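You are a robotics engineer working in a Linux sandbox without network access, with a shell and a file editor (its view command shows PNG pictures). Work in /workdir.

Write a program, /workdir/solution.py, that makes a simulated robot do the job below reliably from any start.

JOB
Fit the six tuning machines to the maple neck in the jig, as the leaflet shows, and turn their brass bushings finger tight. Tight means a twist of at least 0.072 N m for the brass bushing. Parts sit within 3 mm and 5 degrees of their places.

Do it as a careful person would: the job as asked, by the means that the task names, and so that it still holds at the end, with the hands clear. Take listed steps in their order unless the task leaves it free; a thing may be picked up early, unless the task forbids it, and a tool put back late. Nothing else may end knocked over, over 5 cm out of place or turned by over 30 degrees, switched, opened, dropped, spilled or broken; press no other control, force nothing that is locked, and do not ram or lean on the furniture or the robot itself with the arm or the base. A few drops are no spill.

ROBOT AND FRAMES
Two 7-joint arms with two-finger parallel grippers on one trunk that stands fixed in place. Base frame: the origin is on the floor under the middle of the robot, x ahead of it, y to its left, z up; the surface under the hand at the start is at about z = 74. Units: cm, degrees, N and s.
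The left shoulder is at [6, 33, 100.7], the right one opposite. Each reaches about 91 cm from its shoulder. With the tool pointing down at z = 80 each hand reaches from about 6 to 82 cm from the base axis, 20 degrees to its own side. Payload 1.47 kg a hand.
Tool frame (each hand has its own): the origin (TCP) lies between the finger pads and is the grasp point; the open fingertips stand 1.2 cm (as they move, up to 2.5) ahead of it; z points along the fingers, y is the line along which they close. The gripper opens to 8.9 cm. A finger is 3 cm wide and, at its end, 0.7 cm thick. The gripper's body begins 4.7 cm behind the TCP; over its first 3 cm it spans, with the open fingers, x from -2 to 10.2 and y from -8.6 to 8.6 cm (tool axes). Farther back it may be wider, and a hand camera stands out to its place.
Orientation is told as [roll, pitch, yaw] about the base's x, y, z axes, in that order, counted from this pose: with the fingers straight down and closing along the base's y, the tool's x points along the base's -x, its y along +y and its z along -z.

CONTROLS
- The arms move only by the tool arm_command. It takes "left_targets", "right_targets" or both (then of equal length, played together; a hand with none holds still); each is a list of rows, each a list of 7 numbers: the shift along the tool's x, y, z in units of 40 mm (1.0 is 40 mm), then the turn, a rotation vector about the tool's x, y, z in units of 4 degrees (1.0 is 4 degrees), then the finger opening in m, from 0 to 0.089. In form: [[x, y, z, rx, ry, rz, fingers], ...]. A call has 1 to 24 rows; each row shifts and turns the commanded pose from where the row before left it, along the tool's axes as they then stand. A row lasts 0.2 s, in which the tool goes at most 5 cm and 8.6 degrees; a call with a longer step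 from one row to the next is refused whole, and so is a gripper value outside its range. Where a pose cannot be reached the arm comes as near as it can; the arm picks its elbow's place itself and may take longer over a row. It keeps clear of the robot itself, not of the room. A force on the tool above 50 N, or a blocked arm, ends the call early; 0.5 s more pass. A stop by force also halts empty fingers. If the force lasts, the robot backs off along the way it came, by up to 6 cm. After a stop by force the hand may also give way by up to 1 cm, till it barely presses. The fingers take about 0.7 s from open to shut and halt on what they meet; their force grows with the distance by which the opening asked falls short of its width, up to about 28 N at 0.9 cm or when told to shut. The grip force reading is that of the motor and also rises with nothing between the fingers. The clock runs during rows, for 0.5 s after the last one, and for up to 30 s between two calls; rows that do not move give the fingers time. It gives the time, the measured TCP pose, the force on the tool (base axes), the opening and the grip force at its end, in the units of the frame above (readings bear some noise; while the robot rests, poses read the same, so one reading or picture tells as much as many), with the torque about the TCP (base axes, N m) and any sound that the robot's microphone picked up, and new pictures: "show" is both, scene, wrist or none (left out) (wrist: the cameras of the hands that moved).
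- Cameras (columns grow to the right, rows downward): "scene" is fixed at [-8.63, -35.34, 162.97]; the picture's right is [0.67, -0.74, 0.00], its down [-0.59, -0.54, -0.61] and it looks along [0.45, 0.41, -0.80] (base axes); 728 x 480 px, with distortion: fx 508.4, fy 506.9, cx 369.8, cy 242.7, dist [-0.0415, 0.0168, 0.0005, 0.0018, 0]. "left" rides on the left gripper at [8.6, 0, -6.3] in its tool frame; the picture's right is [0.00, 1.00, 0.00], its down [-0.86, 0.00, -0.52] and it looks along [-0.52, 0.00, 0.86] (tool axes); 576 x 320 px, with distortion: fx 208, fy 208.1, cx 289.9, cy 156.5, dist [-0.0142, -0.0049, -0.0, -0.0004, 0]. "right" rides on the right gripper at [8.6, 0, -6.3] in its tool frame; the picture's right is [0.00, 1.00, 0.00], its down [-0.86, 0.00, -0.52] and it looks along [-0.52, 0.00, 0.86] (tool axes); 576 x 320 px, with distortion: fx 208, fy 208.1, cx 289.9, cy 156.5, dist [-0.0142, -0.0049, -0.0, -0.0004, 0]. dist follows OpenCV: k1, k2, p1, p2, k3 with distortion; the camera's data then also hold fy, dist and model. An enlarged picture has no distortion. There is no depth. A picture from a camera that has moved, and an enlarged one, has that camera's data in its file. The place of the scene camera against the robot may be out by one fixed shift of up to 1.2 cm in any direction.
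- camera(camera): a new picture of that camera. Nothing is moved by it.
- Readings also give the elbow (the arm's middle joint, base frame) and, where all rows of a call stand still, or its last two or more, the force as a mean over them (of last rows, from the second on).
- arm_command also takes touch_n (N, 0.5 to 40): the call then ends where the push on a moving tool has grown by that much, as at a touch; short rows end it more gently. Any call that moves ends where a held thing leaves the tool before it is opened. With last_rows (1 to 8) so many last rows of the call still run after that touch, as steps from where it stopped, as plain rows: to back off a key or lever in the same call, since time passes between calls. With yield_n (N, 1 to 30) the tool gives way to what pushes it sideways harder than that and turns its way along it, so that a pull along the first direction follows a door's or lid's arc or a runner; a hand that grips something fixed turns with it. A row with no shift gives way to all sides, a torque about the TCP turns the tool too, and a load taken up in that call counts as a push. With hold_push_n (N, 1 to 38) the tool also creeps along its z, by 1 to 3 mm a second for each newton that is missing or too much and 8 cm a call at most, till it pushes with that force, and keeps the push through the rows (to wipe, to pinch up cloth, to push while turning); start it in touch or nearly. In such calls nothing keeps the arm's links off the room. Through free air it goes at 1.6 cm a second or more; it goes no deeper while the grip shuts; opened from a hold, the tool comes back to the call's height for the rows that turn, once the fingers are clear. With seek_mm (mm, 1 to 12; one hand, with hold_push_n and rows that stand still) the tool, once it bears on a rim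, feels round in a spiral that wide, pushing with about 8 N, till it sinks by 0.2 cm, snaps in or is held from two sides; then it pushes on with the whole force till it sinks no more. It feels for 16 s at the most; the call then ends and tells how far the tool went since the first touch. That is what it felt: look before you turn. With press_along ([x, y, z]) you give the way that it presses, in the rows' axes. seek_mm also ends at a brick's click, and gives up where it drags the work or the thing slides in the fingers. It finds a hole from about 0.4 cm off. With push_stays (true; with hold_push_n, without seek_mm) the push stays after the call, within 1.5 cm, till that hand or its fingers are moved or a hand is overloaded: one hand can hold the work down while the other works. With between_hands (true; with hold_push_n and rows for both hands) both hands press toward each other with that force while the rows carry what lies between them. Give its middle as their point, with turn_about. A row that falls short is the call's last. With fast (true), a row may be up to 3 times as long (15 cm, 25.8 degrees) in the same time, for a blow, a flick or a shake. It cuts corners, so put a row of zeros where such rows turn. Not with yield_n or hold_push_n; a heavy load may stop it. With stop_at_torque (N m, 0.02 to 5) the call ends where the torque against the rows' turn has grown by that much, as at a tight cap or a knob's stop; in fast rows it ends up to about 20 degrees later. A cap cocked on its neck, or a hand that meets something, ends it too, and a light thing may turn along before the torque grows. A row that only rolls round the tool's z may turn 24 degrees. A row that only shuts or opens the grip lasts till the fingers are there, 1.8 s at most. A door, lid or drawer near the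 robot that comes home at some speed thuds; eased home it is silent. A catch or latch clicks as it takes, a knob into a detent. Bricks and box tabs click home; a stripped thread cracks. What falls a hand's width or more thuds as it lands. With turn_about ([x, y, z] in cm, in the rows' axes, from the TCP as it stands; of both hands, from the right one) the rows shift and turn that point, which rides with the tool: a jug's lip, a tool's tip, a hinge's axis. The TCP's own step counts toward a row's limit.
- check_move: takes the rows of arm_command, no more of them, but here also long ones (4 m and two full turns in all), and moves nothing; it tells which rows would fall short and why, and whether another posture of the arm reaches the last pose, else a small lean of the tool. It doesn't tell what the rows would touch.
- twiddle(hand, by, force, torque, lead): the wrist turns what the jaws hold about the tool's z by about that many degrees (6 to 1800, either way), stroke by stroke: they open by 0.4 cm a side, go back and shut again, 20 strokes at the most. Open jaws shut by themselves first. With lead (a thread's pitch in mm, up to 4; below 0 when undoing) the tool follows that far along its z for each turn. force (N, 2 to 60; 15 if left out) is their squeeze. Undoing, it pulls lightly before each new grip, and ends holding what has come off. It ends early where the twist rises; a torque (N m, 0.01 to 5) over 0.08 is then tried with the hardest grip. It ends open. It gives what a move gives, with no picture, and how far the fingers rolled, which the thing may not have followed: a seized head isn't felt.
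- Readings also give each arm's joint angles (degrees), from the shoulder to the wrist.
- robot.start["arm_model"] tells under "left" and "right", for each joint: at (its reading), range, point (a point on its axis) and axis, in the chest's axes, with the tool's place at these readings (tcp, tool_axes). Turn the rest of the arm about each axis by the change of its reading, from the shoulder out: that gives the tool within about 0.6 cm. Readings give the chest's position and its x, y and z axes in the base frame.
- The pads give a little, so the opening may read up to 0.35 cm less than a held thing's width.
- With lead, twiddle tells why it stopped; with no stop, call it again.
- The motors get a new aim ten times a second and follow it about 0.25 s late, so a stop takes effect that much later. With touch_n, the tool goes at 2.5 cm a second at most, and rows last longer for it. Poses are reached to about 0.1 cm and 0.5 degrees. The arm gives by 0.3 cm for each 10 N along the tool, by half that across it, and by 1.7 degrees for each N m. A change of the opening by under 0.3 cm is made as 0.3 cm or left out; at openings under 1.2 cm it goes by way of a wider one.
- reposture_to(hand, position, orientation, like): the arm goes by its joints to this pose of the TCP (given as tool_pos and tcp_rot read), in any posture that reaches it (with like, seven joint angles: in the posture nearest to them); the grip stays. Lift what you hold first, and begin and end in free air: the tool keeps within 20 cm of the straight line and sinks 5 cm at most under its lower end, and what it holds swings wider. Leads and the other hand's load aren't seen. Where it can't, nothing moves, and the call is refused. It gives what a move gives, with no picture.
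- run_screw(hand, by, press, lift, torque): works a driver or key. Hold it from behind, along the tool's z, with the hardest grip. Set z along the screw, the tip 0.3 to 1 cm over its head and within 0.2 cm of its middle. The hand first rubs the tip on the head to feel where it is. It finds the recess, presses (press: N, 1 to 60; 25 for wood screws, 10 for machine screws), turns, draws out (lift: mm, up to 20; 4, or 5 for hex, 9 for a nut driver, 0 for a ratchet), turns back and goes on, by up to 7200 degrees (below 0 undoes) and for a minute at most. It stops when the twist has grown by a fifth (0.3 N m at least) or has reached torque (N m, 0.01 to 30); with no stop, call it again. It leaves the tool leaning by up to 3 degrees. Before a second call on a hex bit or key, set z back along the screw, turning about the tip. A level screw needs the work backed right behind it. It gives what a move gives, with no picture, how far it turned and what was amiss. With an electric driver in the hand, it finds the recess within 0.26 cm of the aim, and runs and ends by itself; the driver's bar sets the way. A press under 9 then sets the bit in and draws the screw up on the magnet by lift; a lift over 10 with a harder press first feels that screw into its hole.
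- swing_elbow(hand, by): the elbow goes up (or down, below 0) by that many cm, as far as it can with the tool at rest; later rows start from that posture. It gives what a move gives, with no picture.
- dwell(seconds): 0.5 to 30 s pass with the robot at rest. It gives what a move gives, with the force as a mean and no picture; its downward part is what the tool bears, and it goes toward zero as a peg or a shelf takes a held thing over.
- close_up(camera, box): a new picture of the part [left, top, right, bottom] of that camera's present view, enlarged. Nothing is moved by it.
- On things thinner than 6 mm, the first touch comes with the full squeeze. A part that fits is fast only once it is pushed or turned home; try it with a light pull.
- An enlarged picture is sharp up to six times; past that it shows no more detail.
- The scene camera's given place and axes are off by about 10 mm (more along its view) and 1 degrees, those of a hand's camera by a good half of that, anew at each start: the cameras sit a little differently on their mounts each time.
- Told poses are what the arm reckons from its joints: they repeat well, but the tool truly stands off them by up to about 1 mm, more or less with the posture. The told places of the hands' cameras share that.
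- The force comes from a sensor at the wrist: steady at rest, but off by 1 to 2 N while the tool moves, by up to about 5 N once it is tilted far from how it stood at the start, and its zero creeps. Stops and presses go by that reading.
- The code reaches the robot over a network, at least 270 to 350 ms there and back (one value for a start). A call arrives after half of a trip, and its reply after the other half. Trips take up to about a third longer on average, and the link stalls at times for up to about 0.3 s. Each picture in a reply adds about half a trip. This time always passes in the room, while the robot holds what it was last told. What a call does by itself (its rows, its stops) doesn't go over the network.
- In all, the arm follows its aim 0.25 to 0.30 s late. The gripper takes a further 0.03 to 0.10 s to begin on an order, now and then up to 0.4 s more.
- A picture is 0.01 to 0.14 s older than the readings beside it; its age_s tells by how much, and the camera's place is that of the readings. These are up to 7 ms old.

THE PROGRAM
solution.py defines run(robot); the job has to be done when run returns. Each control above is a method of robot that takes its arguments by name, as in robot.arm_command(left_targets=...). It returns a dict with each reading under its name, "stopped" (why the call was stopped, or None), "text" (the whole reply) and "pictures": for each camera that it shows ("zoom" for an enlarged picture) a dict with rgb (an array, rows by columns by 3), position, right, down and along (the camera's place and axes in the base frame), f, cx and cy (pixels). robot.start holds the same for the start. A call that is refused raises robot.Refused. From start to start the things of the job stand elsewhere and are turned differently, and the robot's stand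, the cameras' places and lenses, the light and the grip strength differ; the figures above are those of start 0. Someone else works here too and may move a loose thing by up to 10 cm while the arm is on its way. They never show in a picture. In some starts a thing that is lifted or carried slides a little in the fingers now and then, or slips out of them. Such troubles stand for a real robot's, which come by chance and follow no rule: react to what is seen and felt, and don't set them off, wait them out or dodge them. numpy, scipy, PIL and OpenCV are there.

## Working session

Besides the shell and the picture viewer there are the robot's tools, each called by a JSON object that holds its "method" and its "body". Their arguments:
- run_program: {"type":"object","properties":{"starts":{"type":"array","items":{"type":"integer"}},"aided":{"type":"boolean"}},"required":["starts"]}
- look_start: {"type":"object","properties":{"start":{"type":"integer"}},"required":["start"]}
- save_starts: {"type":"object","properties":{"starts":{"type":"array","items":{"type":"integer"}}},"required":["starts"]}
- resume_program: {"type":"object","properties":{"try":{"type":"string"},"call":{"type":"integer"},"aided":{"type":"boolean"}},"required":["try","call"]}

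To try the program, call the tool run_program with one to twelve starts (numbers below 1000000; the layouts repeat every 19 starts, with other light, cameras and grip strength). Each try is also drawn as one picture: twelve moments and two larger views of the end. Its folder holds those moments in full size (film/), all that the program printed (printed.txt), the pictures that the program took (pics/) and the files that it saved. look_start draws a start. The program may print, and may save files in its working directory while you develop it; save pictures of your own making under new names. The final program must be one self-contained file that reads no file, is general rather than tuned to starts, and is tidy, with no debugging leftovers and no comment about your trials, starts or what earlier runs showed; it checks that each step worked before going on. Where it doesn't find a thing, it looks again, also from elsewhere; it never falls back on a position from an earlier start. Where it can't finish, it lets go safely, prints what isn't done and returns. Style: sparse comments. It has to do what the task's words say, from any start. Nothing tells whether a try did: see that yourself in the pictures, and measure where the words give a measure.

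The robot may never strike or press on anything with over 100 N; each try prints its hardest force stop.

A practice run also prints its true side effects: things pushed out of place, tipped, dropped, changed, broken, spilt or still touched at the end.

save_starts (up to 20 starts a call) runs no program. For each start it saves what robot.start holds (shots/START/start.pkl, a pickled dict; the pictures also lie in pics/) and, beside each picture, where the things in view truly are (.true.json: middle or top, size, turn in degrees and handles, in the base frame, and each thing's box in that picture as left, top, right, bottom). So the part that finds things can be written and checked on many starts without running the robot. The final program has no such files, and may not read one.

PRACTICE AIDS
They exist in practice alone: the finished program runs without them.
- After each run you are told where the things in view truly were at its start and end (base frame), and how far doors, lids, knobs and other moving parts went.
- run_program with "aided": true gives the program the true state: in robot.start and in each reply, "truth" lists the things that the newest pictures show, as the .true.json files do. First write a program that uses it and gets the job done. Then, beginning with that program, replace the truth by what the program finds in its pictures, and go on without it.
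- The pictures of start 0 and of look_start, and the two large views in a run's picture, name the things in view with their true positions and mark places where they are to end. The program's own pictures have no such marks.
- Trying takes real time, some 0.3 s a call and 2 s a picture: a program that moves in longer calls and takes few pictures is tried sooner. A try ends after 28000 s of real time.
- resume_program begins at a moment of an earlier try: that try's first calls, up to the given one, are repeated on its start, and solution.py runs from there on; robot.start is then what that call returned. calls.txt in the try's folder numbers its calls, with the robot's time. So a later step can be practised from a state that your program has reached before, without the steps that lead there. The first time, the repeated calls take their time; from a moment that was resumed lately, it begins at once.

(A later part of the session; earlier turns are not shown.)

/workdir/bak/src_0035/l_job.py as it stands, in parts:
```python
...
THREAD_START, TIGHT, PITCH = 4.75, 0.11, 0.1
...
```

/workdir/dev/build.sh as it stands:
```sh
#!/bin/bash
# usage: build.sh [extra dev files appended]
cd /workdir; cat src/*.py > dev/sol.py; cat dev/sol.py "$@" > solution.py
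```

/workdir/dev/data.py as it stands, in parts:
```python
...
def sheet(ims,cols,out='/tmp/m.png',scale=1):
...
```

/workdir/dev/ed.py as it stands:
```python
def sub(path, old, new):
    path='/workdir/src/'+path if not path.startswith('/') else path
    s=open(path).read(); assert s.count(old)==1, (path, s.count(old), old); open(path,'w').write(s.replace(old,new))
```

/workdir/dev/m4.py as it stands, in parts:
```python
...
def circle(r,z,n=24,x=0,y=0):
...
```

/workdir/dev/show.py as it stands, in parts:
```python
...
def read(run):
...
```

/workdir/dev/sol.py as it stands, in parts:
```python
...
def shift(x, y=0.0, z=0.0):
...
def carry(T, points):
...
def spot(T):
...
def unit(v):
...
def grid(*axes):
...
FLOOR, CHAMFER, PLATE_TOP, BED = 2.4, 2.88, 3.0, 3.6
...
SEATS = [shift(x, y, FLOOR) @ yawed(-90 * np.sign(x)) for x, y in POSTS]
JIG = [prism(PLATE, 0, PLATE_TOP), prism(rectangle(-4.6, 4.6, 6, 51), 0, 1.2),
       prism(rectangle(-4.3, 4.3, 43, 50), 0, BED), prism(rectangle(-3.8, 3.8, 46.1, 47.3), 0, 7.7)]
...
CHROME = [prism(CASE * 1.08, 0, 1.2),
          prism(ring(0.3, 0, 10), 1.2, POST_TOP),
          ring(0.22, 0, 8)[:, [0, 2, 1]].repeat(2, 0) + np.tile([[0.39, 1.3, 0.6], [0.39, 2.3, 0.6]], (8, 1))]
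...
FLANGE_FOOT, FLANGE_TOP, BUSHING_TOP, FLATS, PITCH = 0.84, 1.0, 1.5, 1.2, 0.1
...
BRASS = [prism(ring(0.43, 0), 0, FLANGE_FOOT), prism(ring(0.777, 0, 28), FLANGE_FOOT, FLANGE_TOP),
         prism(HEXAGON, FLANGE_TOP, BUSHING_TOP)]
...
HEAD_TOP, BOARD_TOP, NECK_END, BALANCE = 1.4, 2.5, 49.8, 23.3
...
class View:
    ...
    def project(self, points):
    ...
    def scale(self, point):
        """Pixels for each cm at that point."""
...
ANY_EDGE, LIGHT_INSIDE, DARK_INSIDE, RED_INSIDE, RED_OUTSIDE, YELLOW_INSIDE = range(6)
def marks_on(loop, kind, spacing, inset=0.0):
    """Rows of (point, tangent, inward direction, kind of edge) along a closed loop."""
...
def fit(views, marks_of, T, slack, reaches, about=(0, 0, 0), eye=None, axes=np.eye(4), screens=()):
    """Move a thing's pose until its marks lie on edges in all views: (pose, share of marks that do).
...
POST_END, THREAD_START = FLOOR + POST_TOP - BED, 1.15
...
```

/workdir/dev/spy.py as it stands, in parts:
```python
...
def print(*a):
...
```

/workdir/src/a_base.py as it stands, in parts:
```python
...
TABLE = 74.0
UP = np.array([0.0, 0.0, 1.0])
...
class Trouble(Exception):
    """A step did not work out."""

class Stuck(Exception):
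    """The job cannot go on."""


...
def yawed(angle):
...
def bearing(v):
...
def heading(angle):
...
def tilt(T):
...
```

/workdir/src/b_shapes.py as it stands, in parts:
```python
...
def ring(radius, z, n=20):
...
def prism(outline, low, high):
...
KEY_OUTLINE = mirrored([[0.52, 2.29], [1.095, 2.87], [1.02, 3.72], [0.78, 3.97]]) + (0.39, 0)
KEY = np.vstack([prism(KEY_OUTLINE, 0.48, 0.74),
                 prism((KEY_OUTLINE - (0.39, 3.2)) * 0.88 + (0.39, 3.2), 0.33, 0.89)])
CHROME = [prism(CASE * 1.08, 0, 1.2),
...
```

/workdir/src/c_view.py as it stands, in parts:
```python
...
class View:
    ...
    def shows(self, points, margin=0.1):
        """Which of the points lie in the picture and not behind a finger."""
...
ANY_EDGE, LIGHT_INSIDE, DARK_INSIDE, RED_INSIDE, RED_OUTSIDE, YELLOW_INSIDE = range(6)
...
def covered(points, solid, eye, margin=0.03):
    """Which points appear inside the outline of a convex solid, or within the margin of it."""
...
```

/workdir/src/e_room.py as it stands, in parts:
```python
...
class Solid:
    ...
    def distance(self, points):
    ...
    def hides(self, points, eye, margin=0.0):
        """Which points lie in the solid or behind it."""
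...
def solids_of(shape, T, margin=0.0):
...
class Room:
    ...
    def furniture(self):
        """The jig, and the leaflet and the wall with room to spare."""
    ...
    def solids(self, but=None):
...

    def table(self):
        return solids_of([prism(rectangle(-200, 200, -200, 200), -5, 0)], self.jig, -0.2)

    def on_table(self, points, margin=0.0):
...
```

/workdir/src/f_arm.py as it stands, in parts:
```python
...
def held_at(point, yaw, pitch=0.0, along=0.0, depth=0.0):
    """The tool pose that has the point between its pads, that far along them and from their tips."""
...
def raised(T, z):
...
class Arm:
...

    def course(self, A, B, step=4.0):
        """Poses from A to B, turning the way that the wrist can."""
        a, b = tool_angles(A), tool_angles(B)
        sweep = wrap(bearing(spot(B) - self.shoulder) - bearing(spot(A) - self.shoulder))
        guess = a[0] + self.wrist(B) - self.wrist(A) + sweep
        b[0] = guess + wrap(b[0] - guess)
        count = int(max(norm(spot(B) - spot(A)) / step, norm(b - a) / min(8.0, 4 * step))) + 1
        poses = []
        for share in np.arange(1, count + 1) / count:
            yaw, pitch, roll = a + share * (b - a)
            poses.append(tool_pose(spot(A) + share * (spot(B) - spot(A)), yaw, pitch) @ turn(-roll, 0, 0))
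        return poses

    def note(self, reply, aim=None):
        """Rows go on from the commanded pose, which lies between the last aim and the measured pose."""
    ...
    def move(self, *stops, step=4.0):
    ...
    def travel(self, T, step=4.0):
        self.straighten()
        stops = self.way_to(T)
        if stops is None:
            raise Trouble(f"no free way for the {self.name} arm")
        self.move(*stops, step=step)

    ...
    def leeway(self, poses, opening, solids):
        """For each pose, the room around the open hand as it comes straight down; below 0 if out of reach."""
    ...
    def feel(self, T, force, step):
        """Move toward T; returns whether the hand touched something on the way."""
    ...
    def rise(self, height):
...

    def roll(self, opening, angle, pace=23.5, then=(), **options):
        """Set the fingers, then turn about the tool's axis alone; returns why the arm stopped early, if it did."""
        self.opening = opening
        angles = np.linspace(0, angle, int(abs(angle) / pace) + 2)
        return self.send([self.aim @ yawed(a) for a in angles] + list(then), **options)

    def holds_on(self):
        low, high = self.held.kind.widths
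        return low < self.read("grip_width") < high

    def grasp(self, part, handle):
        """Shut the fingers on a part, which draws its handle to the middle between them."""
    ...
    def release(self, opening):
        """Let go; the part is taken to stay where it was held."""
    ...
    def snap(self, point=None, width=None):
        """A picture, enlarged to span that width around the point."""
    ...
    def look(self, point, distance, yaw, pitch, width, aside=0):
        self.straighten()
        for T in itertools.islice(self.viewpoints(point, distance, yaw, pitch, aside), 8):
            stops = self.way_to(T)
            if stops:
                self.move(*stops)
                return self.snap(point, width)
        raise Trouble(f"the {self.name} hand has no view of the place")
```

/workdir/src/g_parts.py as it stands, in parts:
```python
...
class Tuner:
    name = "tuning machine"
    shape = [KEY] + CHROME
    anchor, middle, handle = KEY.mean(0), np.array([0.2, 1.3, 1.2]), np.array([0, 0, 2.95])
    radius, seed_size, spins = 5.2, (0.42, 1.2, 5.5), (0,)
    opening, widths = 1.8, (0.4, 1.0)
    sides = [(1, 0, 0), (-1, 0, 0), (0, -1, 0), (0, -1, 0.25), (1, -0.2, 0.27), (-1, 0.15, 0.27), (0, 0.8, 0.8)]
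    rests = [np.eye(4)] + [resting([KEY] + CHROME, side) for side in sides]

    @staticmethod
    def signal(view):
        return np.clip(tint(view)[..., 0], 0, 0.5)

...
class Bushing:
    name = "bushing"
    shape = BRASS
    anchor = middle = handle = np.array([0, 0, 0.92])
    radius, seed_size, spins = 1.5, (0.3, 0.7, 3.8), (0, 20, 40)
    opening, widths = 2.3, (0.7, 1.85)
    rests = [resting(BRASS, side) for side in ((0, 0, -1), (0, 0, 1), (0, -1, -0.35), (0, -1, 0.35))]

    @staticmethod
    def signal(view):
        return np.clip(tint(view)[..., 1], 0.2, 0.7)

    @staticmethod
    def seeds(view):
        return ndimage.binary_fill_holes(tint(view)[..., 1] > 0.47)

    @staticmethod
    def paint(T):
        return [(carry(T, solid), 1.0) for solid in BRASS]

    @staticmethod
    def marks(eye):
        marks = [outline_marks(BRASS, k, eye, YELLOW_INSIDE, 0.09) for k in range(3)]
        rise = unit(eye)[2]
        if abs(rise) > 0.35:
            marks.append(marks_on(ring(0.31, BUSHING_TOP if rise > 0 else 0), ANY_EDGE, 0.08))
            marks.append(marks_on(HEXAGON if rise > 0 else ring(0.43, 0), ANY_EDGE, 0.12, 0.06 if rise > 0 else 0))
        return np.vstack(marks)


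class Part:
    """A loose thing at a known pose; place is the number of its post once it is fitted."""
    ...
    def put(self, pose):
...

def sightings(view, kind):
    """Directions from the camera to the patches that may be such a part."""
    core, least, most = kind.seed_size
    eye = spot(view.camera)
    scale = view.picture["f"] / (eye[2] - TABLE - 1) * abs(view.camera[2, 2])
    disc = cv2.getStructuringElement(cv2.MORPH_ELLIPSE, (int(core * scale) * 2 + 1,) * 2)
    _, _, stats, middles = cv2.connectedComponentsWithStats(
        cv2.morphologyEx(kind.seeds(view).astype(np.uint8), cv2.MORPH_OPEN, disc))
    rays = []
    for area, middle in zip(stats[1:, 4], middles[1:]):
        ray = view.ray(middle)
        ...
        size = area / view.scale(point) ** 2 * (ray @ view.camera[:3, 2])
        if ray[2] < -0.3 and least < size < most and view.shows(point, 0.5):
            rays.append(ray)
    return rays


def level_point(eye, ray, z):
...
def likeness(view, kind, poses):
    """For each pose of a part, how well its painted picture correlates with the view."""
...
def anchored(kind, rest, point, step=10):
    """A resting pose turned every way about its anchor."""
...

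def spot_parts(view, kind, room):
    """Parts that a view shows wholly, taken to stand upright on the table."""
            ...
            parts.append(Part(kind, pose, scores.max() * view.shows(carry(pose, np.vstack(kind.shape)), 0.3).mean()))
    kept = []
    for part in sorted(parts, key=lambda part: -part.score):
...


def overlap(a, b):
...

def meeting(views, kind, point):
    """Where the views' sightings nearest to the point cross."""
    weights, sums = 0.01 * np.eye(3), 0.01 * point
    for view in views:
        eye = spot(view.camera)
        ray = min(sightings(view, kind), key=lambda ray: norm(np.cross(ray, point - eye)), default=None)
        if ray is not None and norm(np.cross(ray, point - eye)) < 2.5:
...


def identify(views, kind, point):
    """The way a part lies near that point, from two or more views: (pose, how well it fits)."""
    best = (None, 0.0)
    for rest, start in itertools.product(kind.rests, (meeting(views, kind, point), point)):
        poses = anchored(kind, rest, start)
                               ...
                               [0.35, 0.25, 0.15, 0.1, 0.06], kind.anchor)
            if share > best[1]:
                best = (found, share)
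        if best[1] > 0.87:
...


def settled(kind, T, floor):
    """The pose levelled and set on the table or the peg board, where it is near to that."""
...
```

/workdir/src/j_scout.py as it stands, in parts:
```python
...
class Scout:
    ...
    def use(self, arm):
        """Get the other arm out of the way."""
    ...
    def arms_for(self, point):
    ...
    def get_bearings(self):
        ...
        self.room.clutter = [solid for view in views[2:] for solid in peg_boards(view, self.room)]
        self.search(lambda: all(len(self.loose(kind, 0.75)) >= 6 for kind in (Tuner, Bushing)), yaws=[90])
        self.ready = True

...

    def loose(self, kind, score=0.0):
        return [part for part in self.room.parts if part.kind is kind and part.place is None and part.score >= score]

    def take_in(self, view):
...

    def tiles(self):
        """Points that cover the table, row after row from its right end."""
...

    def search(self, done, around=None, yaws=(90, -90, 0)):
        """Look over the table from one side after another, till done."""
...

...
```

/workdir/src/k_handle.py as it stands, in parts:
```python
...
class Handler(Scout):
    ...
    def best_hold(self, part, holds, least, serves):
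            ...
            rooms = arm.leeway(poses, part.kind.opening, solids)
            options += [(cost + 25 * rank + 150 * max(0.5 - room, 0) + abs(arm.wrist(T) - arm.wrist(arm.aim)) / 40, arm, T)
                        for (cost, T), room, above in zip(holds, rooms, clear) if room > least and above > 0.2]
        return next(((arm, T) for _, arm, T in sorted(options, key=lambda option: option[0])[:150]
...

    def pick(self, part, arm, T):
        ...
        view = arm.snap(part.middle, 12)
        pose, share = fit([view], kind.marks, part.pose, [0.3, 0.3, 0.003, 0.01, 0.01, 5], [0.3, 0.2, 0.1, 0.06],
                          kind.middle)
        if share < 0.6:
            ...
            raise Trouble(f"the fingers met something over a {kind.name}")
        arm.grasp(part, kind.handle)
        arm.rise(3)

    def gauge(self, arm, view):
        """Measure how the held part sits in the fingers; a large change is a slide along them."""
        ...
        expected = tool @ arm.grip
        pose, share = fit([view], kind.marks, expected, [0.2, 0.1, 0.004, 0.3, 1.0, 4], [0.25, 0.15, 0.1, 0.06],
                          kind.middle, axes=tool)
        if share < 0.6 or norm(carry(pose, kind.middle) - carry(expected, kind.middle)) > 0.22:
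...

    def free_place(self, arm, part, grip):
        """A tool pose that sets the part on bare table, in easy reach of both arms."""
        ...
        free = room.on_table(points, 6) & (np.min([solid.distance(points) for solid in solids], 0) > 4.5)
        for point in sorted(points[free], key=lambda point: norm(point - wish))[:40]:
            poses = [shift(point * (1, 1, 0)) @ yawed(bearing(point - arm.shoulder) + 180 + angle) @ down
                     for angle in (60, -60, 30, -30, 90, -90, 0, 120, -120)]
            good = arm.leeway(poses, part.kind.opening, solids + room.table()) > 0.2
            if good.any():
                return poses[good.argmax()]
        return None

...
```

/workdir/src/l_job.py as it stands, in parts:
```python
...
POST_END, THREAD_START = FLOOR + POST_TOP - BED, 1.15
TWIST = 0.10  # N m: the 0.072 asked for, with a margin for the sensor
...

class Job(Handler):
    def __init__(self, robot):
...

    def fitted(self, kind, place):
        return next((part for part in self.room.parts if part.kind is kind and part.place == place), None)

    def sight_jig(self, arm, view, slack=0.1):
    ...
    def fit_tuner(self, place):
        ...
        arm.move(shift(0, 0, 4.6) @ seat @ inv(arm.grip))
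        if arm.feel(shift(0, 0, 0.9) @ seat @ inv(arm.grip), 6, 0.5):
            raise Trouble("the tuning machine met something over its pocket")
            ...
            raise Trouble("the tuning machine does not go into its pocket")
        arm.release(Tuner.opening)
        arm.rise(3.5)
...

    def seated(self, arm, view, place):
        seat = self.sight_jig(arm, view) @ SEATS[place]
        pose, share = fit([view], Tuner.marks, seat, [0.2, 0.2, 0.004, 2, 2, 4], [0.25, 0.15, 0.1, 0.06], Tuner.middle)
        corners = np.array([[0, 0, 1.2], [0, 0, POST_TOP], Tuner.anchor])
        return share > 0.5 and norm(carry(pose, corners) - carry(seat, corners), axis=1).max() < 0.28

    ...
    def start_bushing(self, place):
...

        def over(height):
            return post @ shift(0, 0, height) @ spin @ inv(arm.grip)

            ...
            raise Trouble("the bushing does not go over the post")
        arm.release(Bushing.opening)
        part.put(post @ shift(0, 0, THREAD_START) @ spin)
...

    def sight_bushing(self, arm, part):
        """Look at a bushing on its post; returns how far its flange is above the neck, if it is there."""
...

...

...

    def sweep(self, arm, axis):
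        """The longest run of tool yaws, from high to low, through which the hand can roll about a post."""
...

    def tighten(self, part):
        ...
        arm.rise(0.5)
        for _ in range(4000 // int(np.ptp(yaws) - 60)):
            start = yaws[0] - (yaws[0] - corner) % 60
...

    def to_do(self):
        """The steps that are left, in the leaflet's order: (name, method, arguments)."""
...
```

```bash
cd /workdir/dev && python3 - <<'E'
from ed import sub
sub('b_shapes.py','''prism(KEY_OUTLINE, 0.48, 0.74)''','''prism(KEY_OUTLINE, 0.44, 0.7)''')
sub('b_shapes.py','''(0.39, 3.2), 0.33, 0.89)''','''(0.39, 3.2), 0.29, 0.85)''')
E
./build.sh; python3 t13.py | sed -e 's/[-0-9.]*([0-9.]*)>//g' | cut -c1-250
cat > t14.py <<'E'
from show import *
np.set_printoptions(suppress=True,precision=2,linewidth=200)
def end_marks(eye):
    far=marks_on(ring(0.3,POST_END-0.1,24),ANY_EDGE,0.05)
    return np.vstack([marks_on(ring(0.205,POST_END),ANY_EDGE,0.05),far[(far[:,:2]*unit(eye[:2])).sum(1)<0.1]])
ims=[]
for run in ('018_start3','018_start0','018_start8','017_start2'):
    try: P,F=read(run)
    except Exception as e: print(run,e); continue
    seen=[]
    for f in F:
        if f['fit']=='start_bushing' and not any(norm(spot(f['P'])-s)<0.02 for s in seen):
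            seen.append(spot(f['P'])); v=P[f['views'][0]]['view']
            r=max((fit([v],end_marks,shift(x,y)@f['P'],[0.1,0.1,0.003,0.01,0.01,0.1],[0.07,0.05,0.04]) for x,y in grid((-.08,0,.08),(-.08,0,.08))),key=lambda f:f[1])
            print(run,f['views'],'%.2f'%f['share'],'%.2f'%r[1],spot(r[0])-spot(f['P']))
            c=v.project(carry(f['P'],(0,0,POST_END))); s=v.scale(spot(f['P'])); k=180/(1.3*s)
            M=np.array([[k,0,90-k*c[0]],[0,k,90-k*c[1]]]); im=cv2.warpAffine(v.rgb,M,(180,180),flags=cv2.INTER_CUBIC).clip(0,255).astype(np.uint8)
            for u in v.project(carry(r[0],end_marks(carry(inv(r[0]),spot(v.camera)))[::2,:3])): cv2.circle(im,tuple(np.round(M@np.r_[u,1]).astype(int)),1,(0,255,0),-1)
            ims.append(im)
sheet(ims[:40],8)
E
python3 t14.py | head -40
```

```text
018_start3 pick -0.9(0.97) -0.2(0.98) -0.4(0.96) 0.3(1.00) -0.4(1.00) 0.1(0.99) 0.3(0.99)
018_start3 gauge -1.1(0.97) -0.3(0.98) -0.2(0.94) 0.4(0.98) -0.6(0.93) -0.8(1.00) -0.2(0.98) -0.6(1.00) -0.2(1.00) 0.3(0.93) 0.6(0.88) -0.5(1.00) -0.5(0.96)
018_start0 pick 0.4(0.95) 0.2(0.93) -0.4(0.93) 0.3(0.95) -0.1(0.94) 0.1(0.87) -0.7(0.99) -0.7(0.93) -0.8(0.94) -0.4(0.97) -0.2(0.92)
018_start0 gauge 0.4(0.96) -0.2(0.96) -1.3(0.90) -0.3(0.92) 1.5(0.94) 2.0(0.94) 2.0(0.94) 1.8(0.94) 0.2(0.84) 1.1(0.85) -0.7(0.98) -0.4(0.97) 0.3(0.89) 4.0(0.82) 5.0(0.87) 3.9(0.85) -1.0(0.98) -0.8(0.95) 1.2(0.82) 1.1(0.77)
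018_start8 pick -0.1(1.00) -0.2(0.99) 0.4(0.99) 0.5(1.00) 0.8(1.00) -0.2(0.99) 0.4(0.99)
018_start8 gauge -0.0(0.98) -0.1(0.98) 0.2(0.97) 0.2(0.97) -0.1(0.97) -0.3(0.97) -0.6(0.98) -0.5(0.98) 1.0(0.88) -0.2(0.84) 0.3(0.98) 0.4(0.97)
018_start1 pick -0.3(0.95) -0.5(0.96) 0.3(0.97) -0.4(0.99) 0.3(0.97) -0.5(0.99) -0.4(1.00)
018_start1 gauge -0.5(0.91) 0.0(0.96) -0.0(0.86) -0.7(0.97) 1.1(0.96) 0.5(0.96) -0.9(0.95) -0.4(0.98) -0.3(0.98) -0.4(0.95) -0.0(0.95) 1.5(0.84) 0.8(0.79)
018_start3 [91] 0.72 0.96 [ 0.02  0.1  -0.  ]
018_start3 [92] 0.71 0.94 [ 0.02  0.1  -0.  ]
018_start3 [97] 0.81 0.96 [ 0.04  0.07 -0.  ]
018_start3 [98] 0.76 0.91 [ 0.04  0.08 -0.  ]
018_start3 [105] 0.74 0.92 [ 0.01  0.   -0.  ]
018_start3 [112] 0.70 1.00 [ 0.01 -0.02 -0.  ]
018_start3 [119] 0.74 0.98 [ 0.03 -0.02 -0.  ]
018_start3 [126] 0.75 0.98 [ 0.01 -0.   -0.  ]
018_start3 [135] 0.74 1.00 [ 0.02 -0.03 -0.  ]
018_start0 [105] 0.59 0.92 [-0.   -0.01 -0.  ]
018_start0 [112] 0.82 0.96 [ 0.05 -0.07 -0.  ]
018_start0 [118] 0.81 0.96 [ 0.04 -0.07 -0.  ]
018_start0 [128] 0.67 0.88 [ 0.09 -0.01 -0.  ]
018_start0 [129] 0.70 0.84 [ 0.09  0.01 -0.  ]
018_start0 [130] 0.74 0.88 [ 0.05 -0.   -0.  ]
018_start0 [134] 0.47 0.98 [-0.    0.01 -0.  ]
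018_start0 [135] 0.44 0.68 [-0.1   0.08 -0.  ]
018_start0 [136] 0.43 0.68 [-0.09  0.1  -0.  ]
018_start0 [140] 0.41 1.00 [ 0.    0.01 -0.  ]
018_start0 [147] 0.47 0.96 [ 0.01  0.01 -0.  ]
018_start0 [152] 0.39 0.68 [-0.12  0.08 -0.  ]
018_start0 [158] 0.33 0.98 [-0.1  -0.13 -0.  ]
018_start0 [159] 0.44 0.83 [-0.1   0.08 -0.  ]
018_start0 [166] 0.38 1.00 [ 0.    0.01 -0.  ]
018_start0 [171] 0.30 0.96 [-0.11 -0.09 -0.  ]
018_start8 [94] 0.73 0.91 [ 0.  0. -0.]
018_start8 [100] 0.92 0.88 [ 0.04 -0.04 -0.  ]
018_start8 [110] 0.45 0.94 [ 0.  0. -0.]
018_start8 [150] 0.37 1.00 [ 0.    0.01 -0.  ]
018_start8 [156] 0.41 0.94 [ 0.01  0.   -0.  ]
017_start2 [88] 0.90 0.94 [ 0.05  0.03 -0.  ]
017_start2 [93] 0.82 0.96 [ 0.1   0.03 -0.  ]
017_start2 [100] 0.79 0.96 [ 0.11  0.03 -0.  ]
017_start2 [105] 0.84 0.94 [ 0.1   0.02 -0.  ]
017_start2 [113] 0.77 0.96 [ 0.12  0.02 -0.  ]
017_start2 [127] 0.79 0.98 [0.11 0.02 0.  ]
```

View /tmp/m.png

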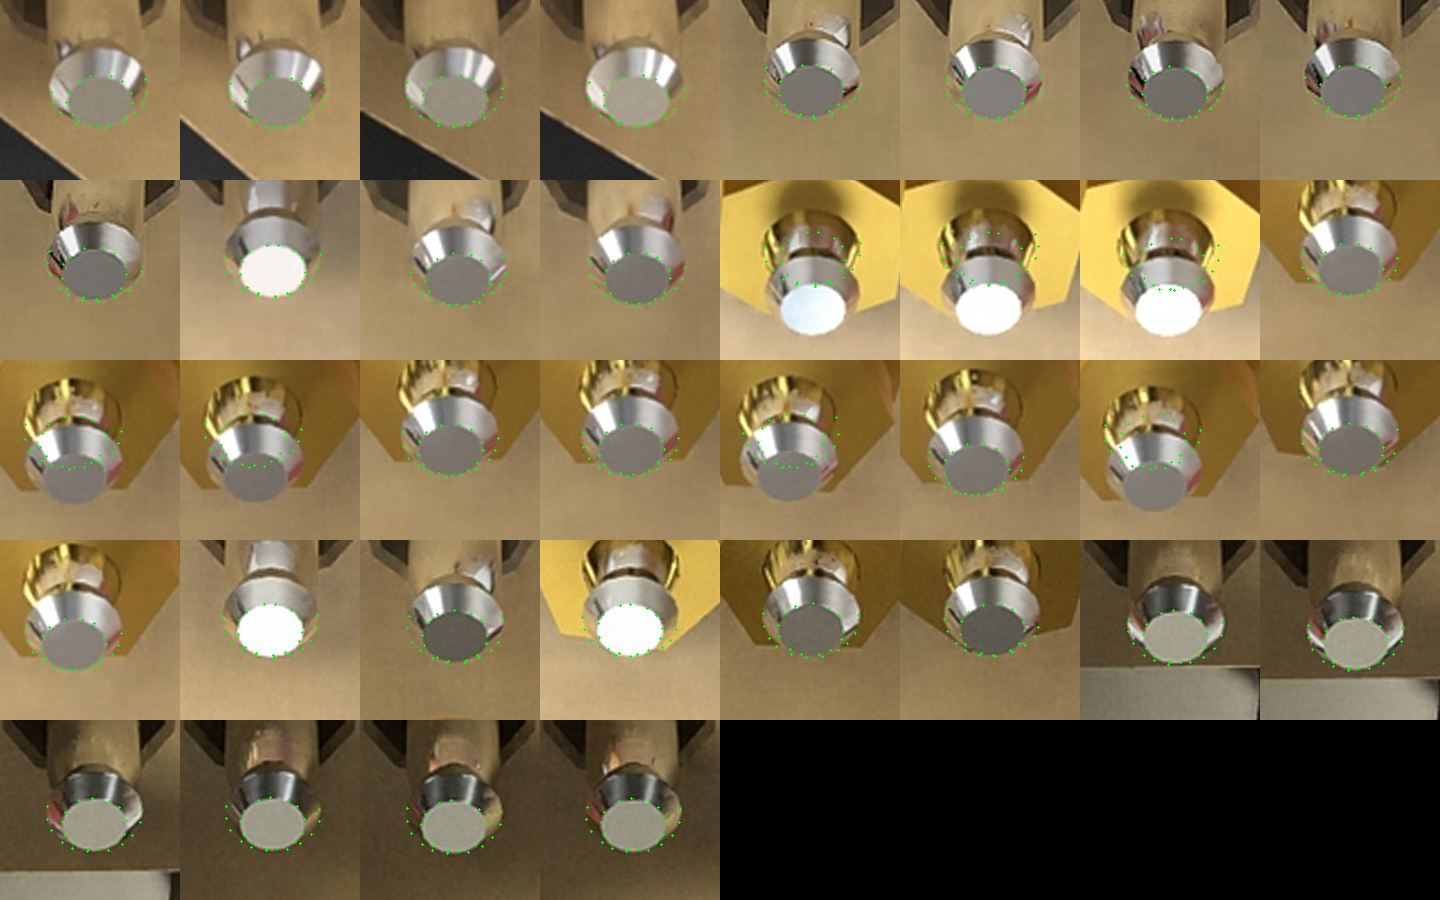

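```bash
cd /workdir/dev && cat > /tmp/p3.py <<'E'
import sys; sys.path.insert(0,'/workdir/dev')
from ed import sub
def cut(f,a,b,new):
    p='/workdir/src/'+f; s=open(p).read(); i=s.index(a); j=s.index(b,i) if b else len(s); open(p,'w').write(s[:i]+new+s[j:])

# ---- fitting from several starts
s=open('/workdir/src/c_view.py').read().rstrip('\n')
open('/workdir/src/c_view.py','w').write(s+'''


def best_fit(views, marks_of, starts, *arguments, **options):
    return max((fit(views, marks_of, T, *arguments, **options) for T in starts), key=lambda found: found[1])


def nearby(T, view):
    """The pose, and the same a little nearer to the camera and farther from it."""
    return [shift(step * unit((spot(view.camera) - spot(T)) * (1, 1, 0))) @ T for step in (0, -0.15, 0.15)]


''')

# ---- parts
cut('g_parts.py','def sightings(view, kind):','    core, least','''def sightings(view, kind, known=()):
    """Directions from the camera to the patches that may be such a part, other than the known ones."""
''')
sub('g_parts.py','''        if ray[2] < -0.3 and least < size < most and view.shows(point, 0.5):
''','''        if (ray[2] < -0.3 and least < size < most and view.shows(point, 0.5)
                and not any(part.solids[0].hides(point, eye, 0.4) for part in known)):
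''')
cut('g_parts.py','def spot_parts(','    kept = []','''def spot_parts(view, kind, room, dropped=False):
    """Parts that a view shows: standing on the table, or, if one has dropped, lying in any way on anything."""
    eye, parts = spot(view.camera), []
    beds = solids_of(JIG, room.jig) + room.neck.solids
    screens = room.furniture() + room.neck.solids + [solid for part in room.fitted() for solid in part.solids]
    for ray in sightings(view, kind, room.fitted(kind)):
        heights = room.jig[2, 3] + kind.anchor[2] + np.arange(9 if dropped else 0, -0.01, -0.1)
        points = level_point(eye, ray, heights[:, None])
        borne = np.min([solid.distance(points - kind.anchor[2] * UP) for solid in beds], 0) < 0
        point = points[borne.argmax() if borne.any() else -1]
        if room.on_table(point, 0.5) and not any(
                solid.hides(point, eye, (0 if dropped else 0.3) - solid.margin) for solid in screens):
            poses = [T for rest in kind.rests[:None if dropped else 1] for T in anchored(kind, rest, point, kind.step)]
            scores = likeness(view, kind, poses)
            pose = poses[scores.argmax()]
            parts.append(Part(kind, pose, scores.max() * view.shows(carry(pose, np.vstack(kind.shape)), 0.3).mean()))
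''')
sub('g_parts.py','radius, seed_size, spins = 5.2, (0.42, 1.2, 5.5), (0,)','radius, seed_size, step, spins = 5.2, (0.42, 1.2, 5.5), 10, (0,)')
sub('g_parts.py','radius, seed_size, spins = 1.5, (0.3, 0.7, 3.8), (0, 20, 40)','radius, seed_size, step, spins = 1.5, (0.3, 0.7, 3.8), 45, (0, 20, 40)')
cut('g_parts.py','def meeting(','    weights, sums','''def meeting(views, kind, point, known):
    """Where the views' sightings nearest to the point cross."""
''')
sub('g_parts.py','min(sightings(view, kind), key','min(sightings(view, kind, known), key')
sub('g_parts.py','def identify(views, kind, point):','def identify(views, kind, point, known):')
sub('g_parts.py','(meeting(views, kind, point), point)','(meeting(views, kind, point, known), point)')
sub('g_parts.py','''            if share > best[1]:
                best = (found, share)''','''            if share > best[1] and all(norm(carry(found, kind.anchor) - part.anchor) > 0.5 for part in known):
                best = (found, share)''')
sub('e_room.py','''    def table(self):''','''    def fitted(self, kind=None):
        return [part for part in self.parts if part.place is not None and kind in (None, part.kind)]

    def loose(self, kind=None, score=0.0):
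        return [part for part in self.parts if part.place is None and kind in (None, part.kind) and part.score >= score]

    def table(self):''')

# ---- scout
cut('j_scout.py','    def loose(self','    def tiles(self','''    def take_in(self, view, dropped=None):
        room = self.room
        for kind in (Tuner, Bushing):
            for part in spot_parts(view, kind, room, kind is dropped):
                same = [other for other in room.loose(kind) if overlap(part, other)]
                if all(other.score < part.score for other in same):
                    room.parts = [other for other in room.parts if other not in same] + [part]

''')
cut('j_scout.py','    def search(self',None,'''    def search(self, done, stations, dropped=None):
        """Look at one point after another, each from its side, till done."""
        for yaw, point in stations:
            if done():
                break
            arm = self.arms_for(point)[0]
            with contextlib.suppress(NoWay):
                self.take_in(self.use(arm).look(point, 27, yaw, 0, 40), dropped)

    def forget(self, part):
        """Drop a part that is not where it was taken to be, and look for it nearby."""
        self.room.parts.remove(part)
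        self.missed = part.middle

    def next_part(self, kind):
        """Parts on the jig come first, then upright ones near to it, and those that gave trouble last."""
        room = self.room
        wanted = 6 - len(room.fitted(kind))
        if self.missed is not None:
            around, self.missed = self.missed * (1, 1, 0) + TABLE * UP, None
            stations = [(yaw, around + 5 * heading(yaw + 180)) for yaw in (90, 0, -90, 180)]
            self.search(lambda: len(room.loose(kind, 0.7)) >= wanted, stations, kind)
        if not room.loose(kind):
            points = [spot(room.jig)] + self.tiles()
            self.search(lambda: room.loose(kind), itertools.product((90, -90, 0, 180), points), kind)
        if not room.loose(kind):
            raise Stuck(f"no more {kind.name} is to be found")
        return min(room.loose(kind), key=lambda part: (
            part.middle[2] < room.jig[2, 3] + FLOOR + 0.3 or part.failures > 3, part.score < 0.7, part.failures // 2,
            tilt(part.pose) > 20, norm(part.middle - spot(room.jig))))

    def inspect(self, part):
        """See from two sides how a part lies."""
        room, arm, kind = self.room, self.use(self.arms_for(part.middle)[0]), part.kind
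        away = bearing(part.middle - arm.shoulder) + 180
        side = np.sign(arm.wrist(arm.aim)) or 1
        views = [arm.look(part.middle, 19, away + side * angle, 0, 14) for angle in (130, 50)]
        pose, share = identify(views, kind, part.anchor, room.fitted(kind))
        if share < 0.65:
            self.forget(part)
            raise Trouble(f"a {kind.name} is not where it was")
        part.put(settled(kind, pose, arm.jig[2, 3]))
        part.score = 2
        twins = [other for other in room.loose() if other is not part and (
            overlap(part, other) if other.score <= 1 else norm(other.anchor - part.anchor) < 0.8)]
        room.parts = [other for other in room.parts if other not in twins]
        for view in views:
            self.take_in(view)


''')
sub('j_scout.py','''        self.search(lambda: all(len(self.loose(kind, 0.75)) >= 6 for kind in (Tuner, Bushing)), yaws=[90])
''','''        self.search(lambda: all(len(self.room.loose(kind, 0.75)) >= 6 for kind in (Tuner, Bushing)),
                    [(90, point) for point in self.tiles()])
''')
sub('a_base.py','''class Stuck(Exception):''','''class NoWay(Trouble):
    """An arm cannot get to where it is wanted."""


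class Stuck(Exception):''')
sub('f_arm.py','raise Trouble(f"the {self.name} hand has no view','raise NoWay(f"the {self.name} hand has no view')
sub('f_arm.py','raise Trouble(f"no free way','raise NoWay(f"no free way')

# ---- handler
sub('k_handle.py','''            options += [(cost + 25 * rank + 150 * max(0.5 - room, 0) + abs(arm.wrist(T) - arm.wrist(arm.aim)) / 40, arm, T)
''','''            options += [(cost + 25 * rank + 150 * max(0.5 - room, 0) + arm.strain(T), arm, T)
''')
sub('f_arm.py','''    def course(self''','''    def strain(self, T):
        """A cost for going to this pose, which grows near the ends of the arm's reach."""
        wrist = self.wrist(T)
        return abs(wrist - self.wrist(self.aim)) / 40 + 0.3 * max(abs(wrist) - 110, 0) + 6 * max(2.5 - self.slack(T), 0)

    def course(self''')
sub('k_handle.py','''        pose, share = fit([view], kind.marks, part.pose, [0.3, 0.3, 0.003, 0.01, 0.01, 5], [0.3, 0.2, 0.1, 0.06],
                          kind.middle)''','''        pose, share = best_fit([view], kind.marks, nearby(part.pose, view), [0.3, 0.3, 0.003, 0.01, 0.01, 2],
                               [0.3, 0.2, 0.1, 0.06], kind.middle)''')
sub('k_handle.py','''        arm.grasp(part, kind.handle)
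        arm.rise(3)''','''        arm.grasp(part, kind.handle)
        arm.rise(4.2)''')
sub('k_handle.py','''        pose, share = fit([view], kind.marks, expected, [0.2, 0.1, 0.004, 0.3, 1.0, 4], [0.25, 0.15, 0.1, 0.06],
                          kind.middle, axes=tool)''','''        pose, share = best_fit([view], kind.marks, nearby(expected, view), [0.2, 0.1, 0.004, 0.3, 1.0, 4],
                               [0.25, 0.15, 0.1, 0.06], kind.middle, axes=tool)''')
sub('k_handle.py','''    def free_place(self''','''    def insert(self, arm, goal, rim, force, radius):
        """Lower the held part past a rim that high over the goal, also trying spots around it; returns whether it went in."""
        spots = [shift(radius * heading(60 * k)) @ yawed(2.5 * (-1) ** k) for k in range(6 if radius else 0)]
        for offset in [np.eye(4)] + spots:
            T = goal @ offset @ inv(arm.grip)
            arm.move(shift(0, 0, rim + 0.3) @ T, step=1.0)
            arm.feel(shift(0, 0, -0.35) @ T, force, 0.15)
            if (inv(goal) @ arm.pose @ arm.grip)[2, 3] < 0.42 * rim:
                return True
        return False

    def free_place(self''')
sub('k_handle.py','''                     for angle in (60, -60, 30, -30, 90, -90, 0, 120, -120)]
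            good = arm.leeway(poses, part.kind.opening, solids + room.table()) > 0.2
            if good.any():
                return poses[good.argmax()]
''','''                     for angle in range(-120, 121, 15)]
            rooms = arm.leeway(poses, part.kind.opening, solids + room.table())
            if rooms.max() > 0.2:
                return min((T for T, spare in zip(poses, rooms) if spare > 0.2), key=arm.strain)
''')
sub('k_handle.py','''        for point in sorted(points[free], key=lambda point: norm(point - wish))[:40]:''','''        for point in sorted(points[free], key=lambda point: norm(point - wish))[:80]:''')

# ---- job
cut('l_job.py','TWIST =','class Job','''TWIST = 0.11  # N m: the 0.072 asked for, with a margin for the sensor
SEARCH_RADII = (0, 0.12, 0.22)


def hole_marks(eye):
    """The rim of a hole with a post in it, in the frame of the neck with its origin under that hole."""
    rim = marks_on(ring(0.524, HEAD_TOP, 30), DARK_INSIDE, 0.06)
    return rim[~covered(rim[:, :3], prism(ring(0.3, 0), HEAD_TOP, POST_END), eye, 0.05)]


def post_marks(eye):
    """The two edges of the chamfer at a post's end, in the same frame."""
    lower = marks_on(ring(0.3, POST_END - 0.2, 24), ANY_EDGE, 0.06)
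    return np.vstack([marks_on(ring(0.205, POST_END), ANY_EDGE, 0.05), lower[lower[:, :2] @ unit(eye[:2]) > -0.12]])


''')
sub('l_job.py','''        return next((part for part in self.room.parts if part.kind is kind and part.place == place), None)''',
'''        return next((part for part in self.room.fitted(kind) if part.place == place), None)''')
cut('l_job.py','''        if arm.feel(shift(0, 0, 0.9)''','''        arm.release(Tuner.opening)''','''        if arm.feel(shift(0, 0, 1.1) @ seat @ inv(arm.grip), 6, 0.5):
            raise Trouble("the tuning machine met something over its pocket")
        for radius in SEARCH_RADII:
            view = arm.snap(carry(seat, (0, 0.5, 1)), 13)
            self.gauge(arm, view)
            seat = self.sight_jig(arm, view) @ SEATS[place]
            if self.insert(arm, seat, PLATE_TOP - FLOOR, 8, radius):
                break
            arm.rise(0.6)
        else:
            raise Trouble("the tuning machine does not go into its pocket")
''')
sub('l_job.py','''        pose, share = fit([view], Tuner.marks, seat, [0.2, 0.2, 0.004, 2, 2, 4], [0.25, 0.15, 0.1, 0.06], Tuner.middle)
''','''        pose, share = best_fit([view], Tuner.marks, nearby(seat, view), [0.2, 0.2, 0.004, 2, 2, 4],
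                               [0.25, 0.15, 0.1, 0.06], Tuner.middle)
''')
cut('l_job.py','''        def over(height):''','''        arm.release(Bushing.opening)''','''        for radius in SEARCH_RADII:
            arm.travel(post @ shift(0, 0, POST_END + 1.6) @ spin @ inv(arm.grip))
            view = arm.snap(carry(post, (0, 0, POST_END)), 8)
            self.gauge(arm, view)
            post = self.sight_post(arm, view, post)
            if self.insert(arm, post @ shift(0, 0, THREAD_START) @ spin, POST_END - THREAD_START, 4, radius):
                break
            arm.rise(1.6)
        else:
            raise Trouble("the bushing does not go over the post")
''')
cut('l_job.py','''    def sight_bushing(''','''    def sweep(''','''    def sight_post(self, arm, view, post):
        screens = solids_of(BRASS, arm.pose @ arm.grip, 0.05)
        slack = [0.2, 0.2, 0.003, 0.01, 0.01, 0.1]
        hole, share = fit([view], hole_marks, post, slack, [0.2, 0.12, 0.07], screens=screens)
        starts = [shift(x, y) @ (hole if share > 0.5 else post) for x, y in grid(*[(0, -0.1, 0.1)] * 2)]
        end, share = best_fit([view], post_marks, starts, slack, [0.07, 0.05, 0.04], screens=screens)
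        return end if share > 0.6 else starts[0]

    def sight_bushing(self, arm, part):
        """Look at a bushing on its post; returns how far its flange is above the neck, if it is there."""
        view = arm.snap(part.middle, 8)
        head = arm.jig[2, 3] + BED + HEAD_TOP
        post = solids_of(CHROME[1:2], shift(part.pose[0, 3], part.pose[1, 3], arm.jig[2, 3] + FLOOR))[0]

        def marks(eye):
            rows = Bushing.marks(eye)
            return rows[(rows[:, 2] > 0.83) & ~post.hides(carry(part.pose, rows[:, :3]), spot(view.camera), 0.03)]

        starts = [raised(part.pose, head + gap - FLANGE_FOOT) @ yawed(spin)
                  for gap, spin in grid((0, 0.3, 0.6, 1.0), Bushing.spins)]
        pose, share = best_fit([view], marks, starts, [0.02, 0.02, 0.5, 0.5, 0.5, 15], [0.25, 0.15, 0.1, 0.06],
                               Bushing.middle)
        if share < 0.6:
            return None
        part.put(pose)
        return pose[2, 3] + FLANGE_FOOT - head

''')
cut('l_job.py','''        for _ in range(4000 //''','''    def to_do(''','''
        def regrip(start):
            T = held_at((x, y, head + gap + FLANGE_TOP - FLANGE_FOOT + 0.06), start)
            if arm.roll(Bushing.opening, yaw() - start, then=[T]):
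                raise Trouble("the open fingers met something beside the bushing")

        for _ in range(4500 // int(np.ptp(yaws) - 60)):
            start = yaws[0] - (yaws[0] - corner) % 60
            regrip(start)
            stopped = arm.roll(0.6, start - yaws[-1] - 25, stop_at_torque=0.07)
            gap, width = max(gap - PITCH * (start - yaw()) / 360, 0), arm.read("grip_width")
            if not FLATS - 0.15 < width < FLATS + 0.25:
                gap += 0.08 * np.sign(width - FLATS)
            elif stopped and gap < 0.3:
                regrip(yaw() + 60 * (yaw() < yaws[-1] + 80))
                if arm.twist(TWIST):
                    break
            corner = yaw()
        else:
            raise Trouble("the bushing does not come tight")
        arm.opening = Bushing.opening
        part.put(shift(x, y, head - FLANGE_FOOT) @ yawed(yaw()))
        arm.rise(3)
        gap = self.sight_bushing(arm, part)
        if gap is None or gap > 0.25:
            raise Trouble("the bushing is not down on the neck")

''')
sub('f_arm.py','''    def roll(self, opening, angle, pace=23.5, then=(), **options):''','''    def roll(self, opening, angle, then=(), **options):''')
sub('f_arm.py','''int(abs(angle) / pace) + 2)''','''int(abs(angle) / 23.5) + 2)''')
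sub('f_arm.py','''    def holds_on(self):''','''    def twist(self, torque):
        """Turn the thing between the fingers by up to a sixth; returns whether it bore that torque."""
        reply = self.robot.twiddle(hand=self.name, by=60, force=15, torque=torque, lead=10 * PITCH)
        self.note(reply)
        return "rose to the torque" in reply["text"]

    def holds_on(self):''')
E
python3 /tmp/p3.py && ./build.sh && python3 t14.py >/dev/null; sed -n '/def pick_neck/,/# ---- bushings/p' ../src/l_job.py | head -5; python3 t8.py
```

```text
    def pick_neck(self):
        room, arm = self.room, self.use(self.left)
        neck, goal = room.neck, arm.jig @ shift(0, 0, BED)
        views = [arm.look(carry(neck.pose, (0, y, 2)), 23, 75, 10, 30) for y in (1, 45)]
        pose, share = fit(views, Neck.marks, neck.pose, [1, 1, 0.02, 0.02, 0.05, 3], [0.8, 0.5, 0.3, 0.15, 0.1],Traceback (most recent call last):
  File "/workdir/dev/t8.py", line 9, in <module>
    for p in job.loose(Bushing):
             ^^^^^^^^^
AttributeError: 'Job' object has no attribute 'loose'
```

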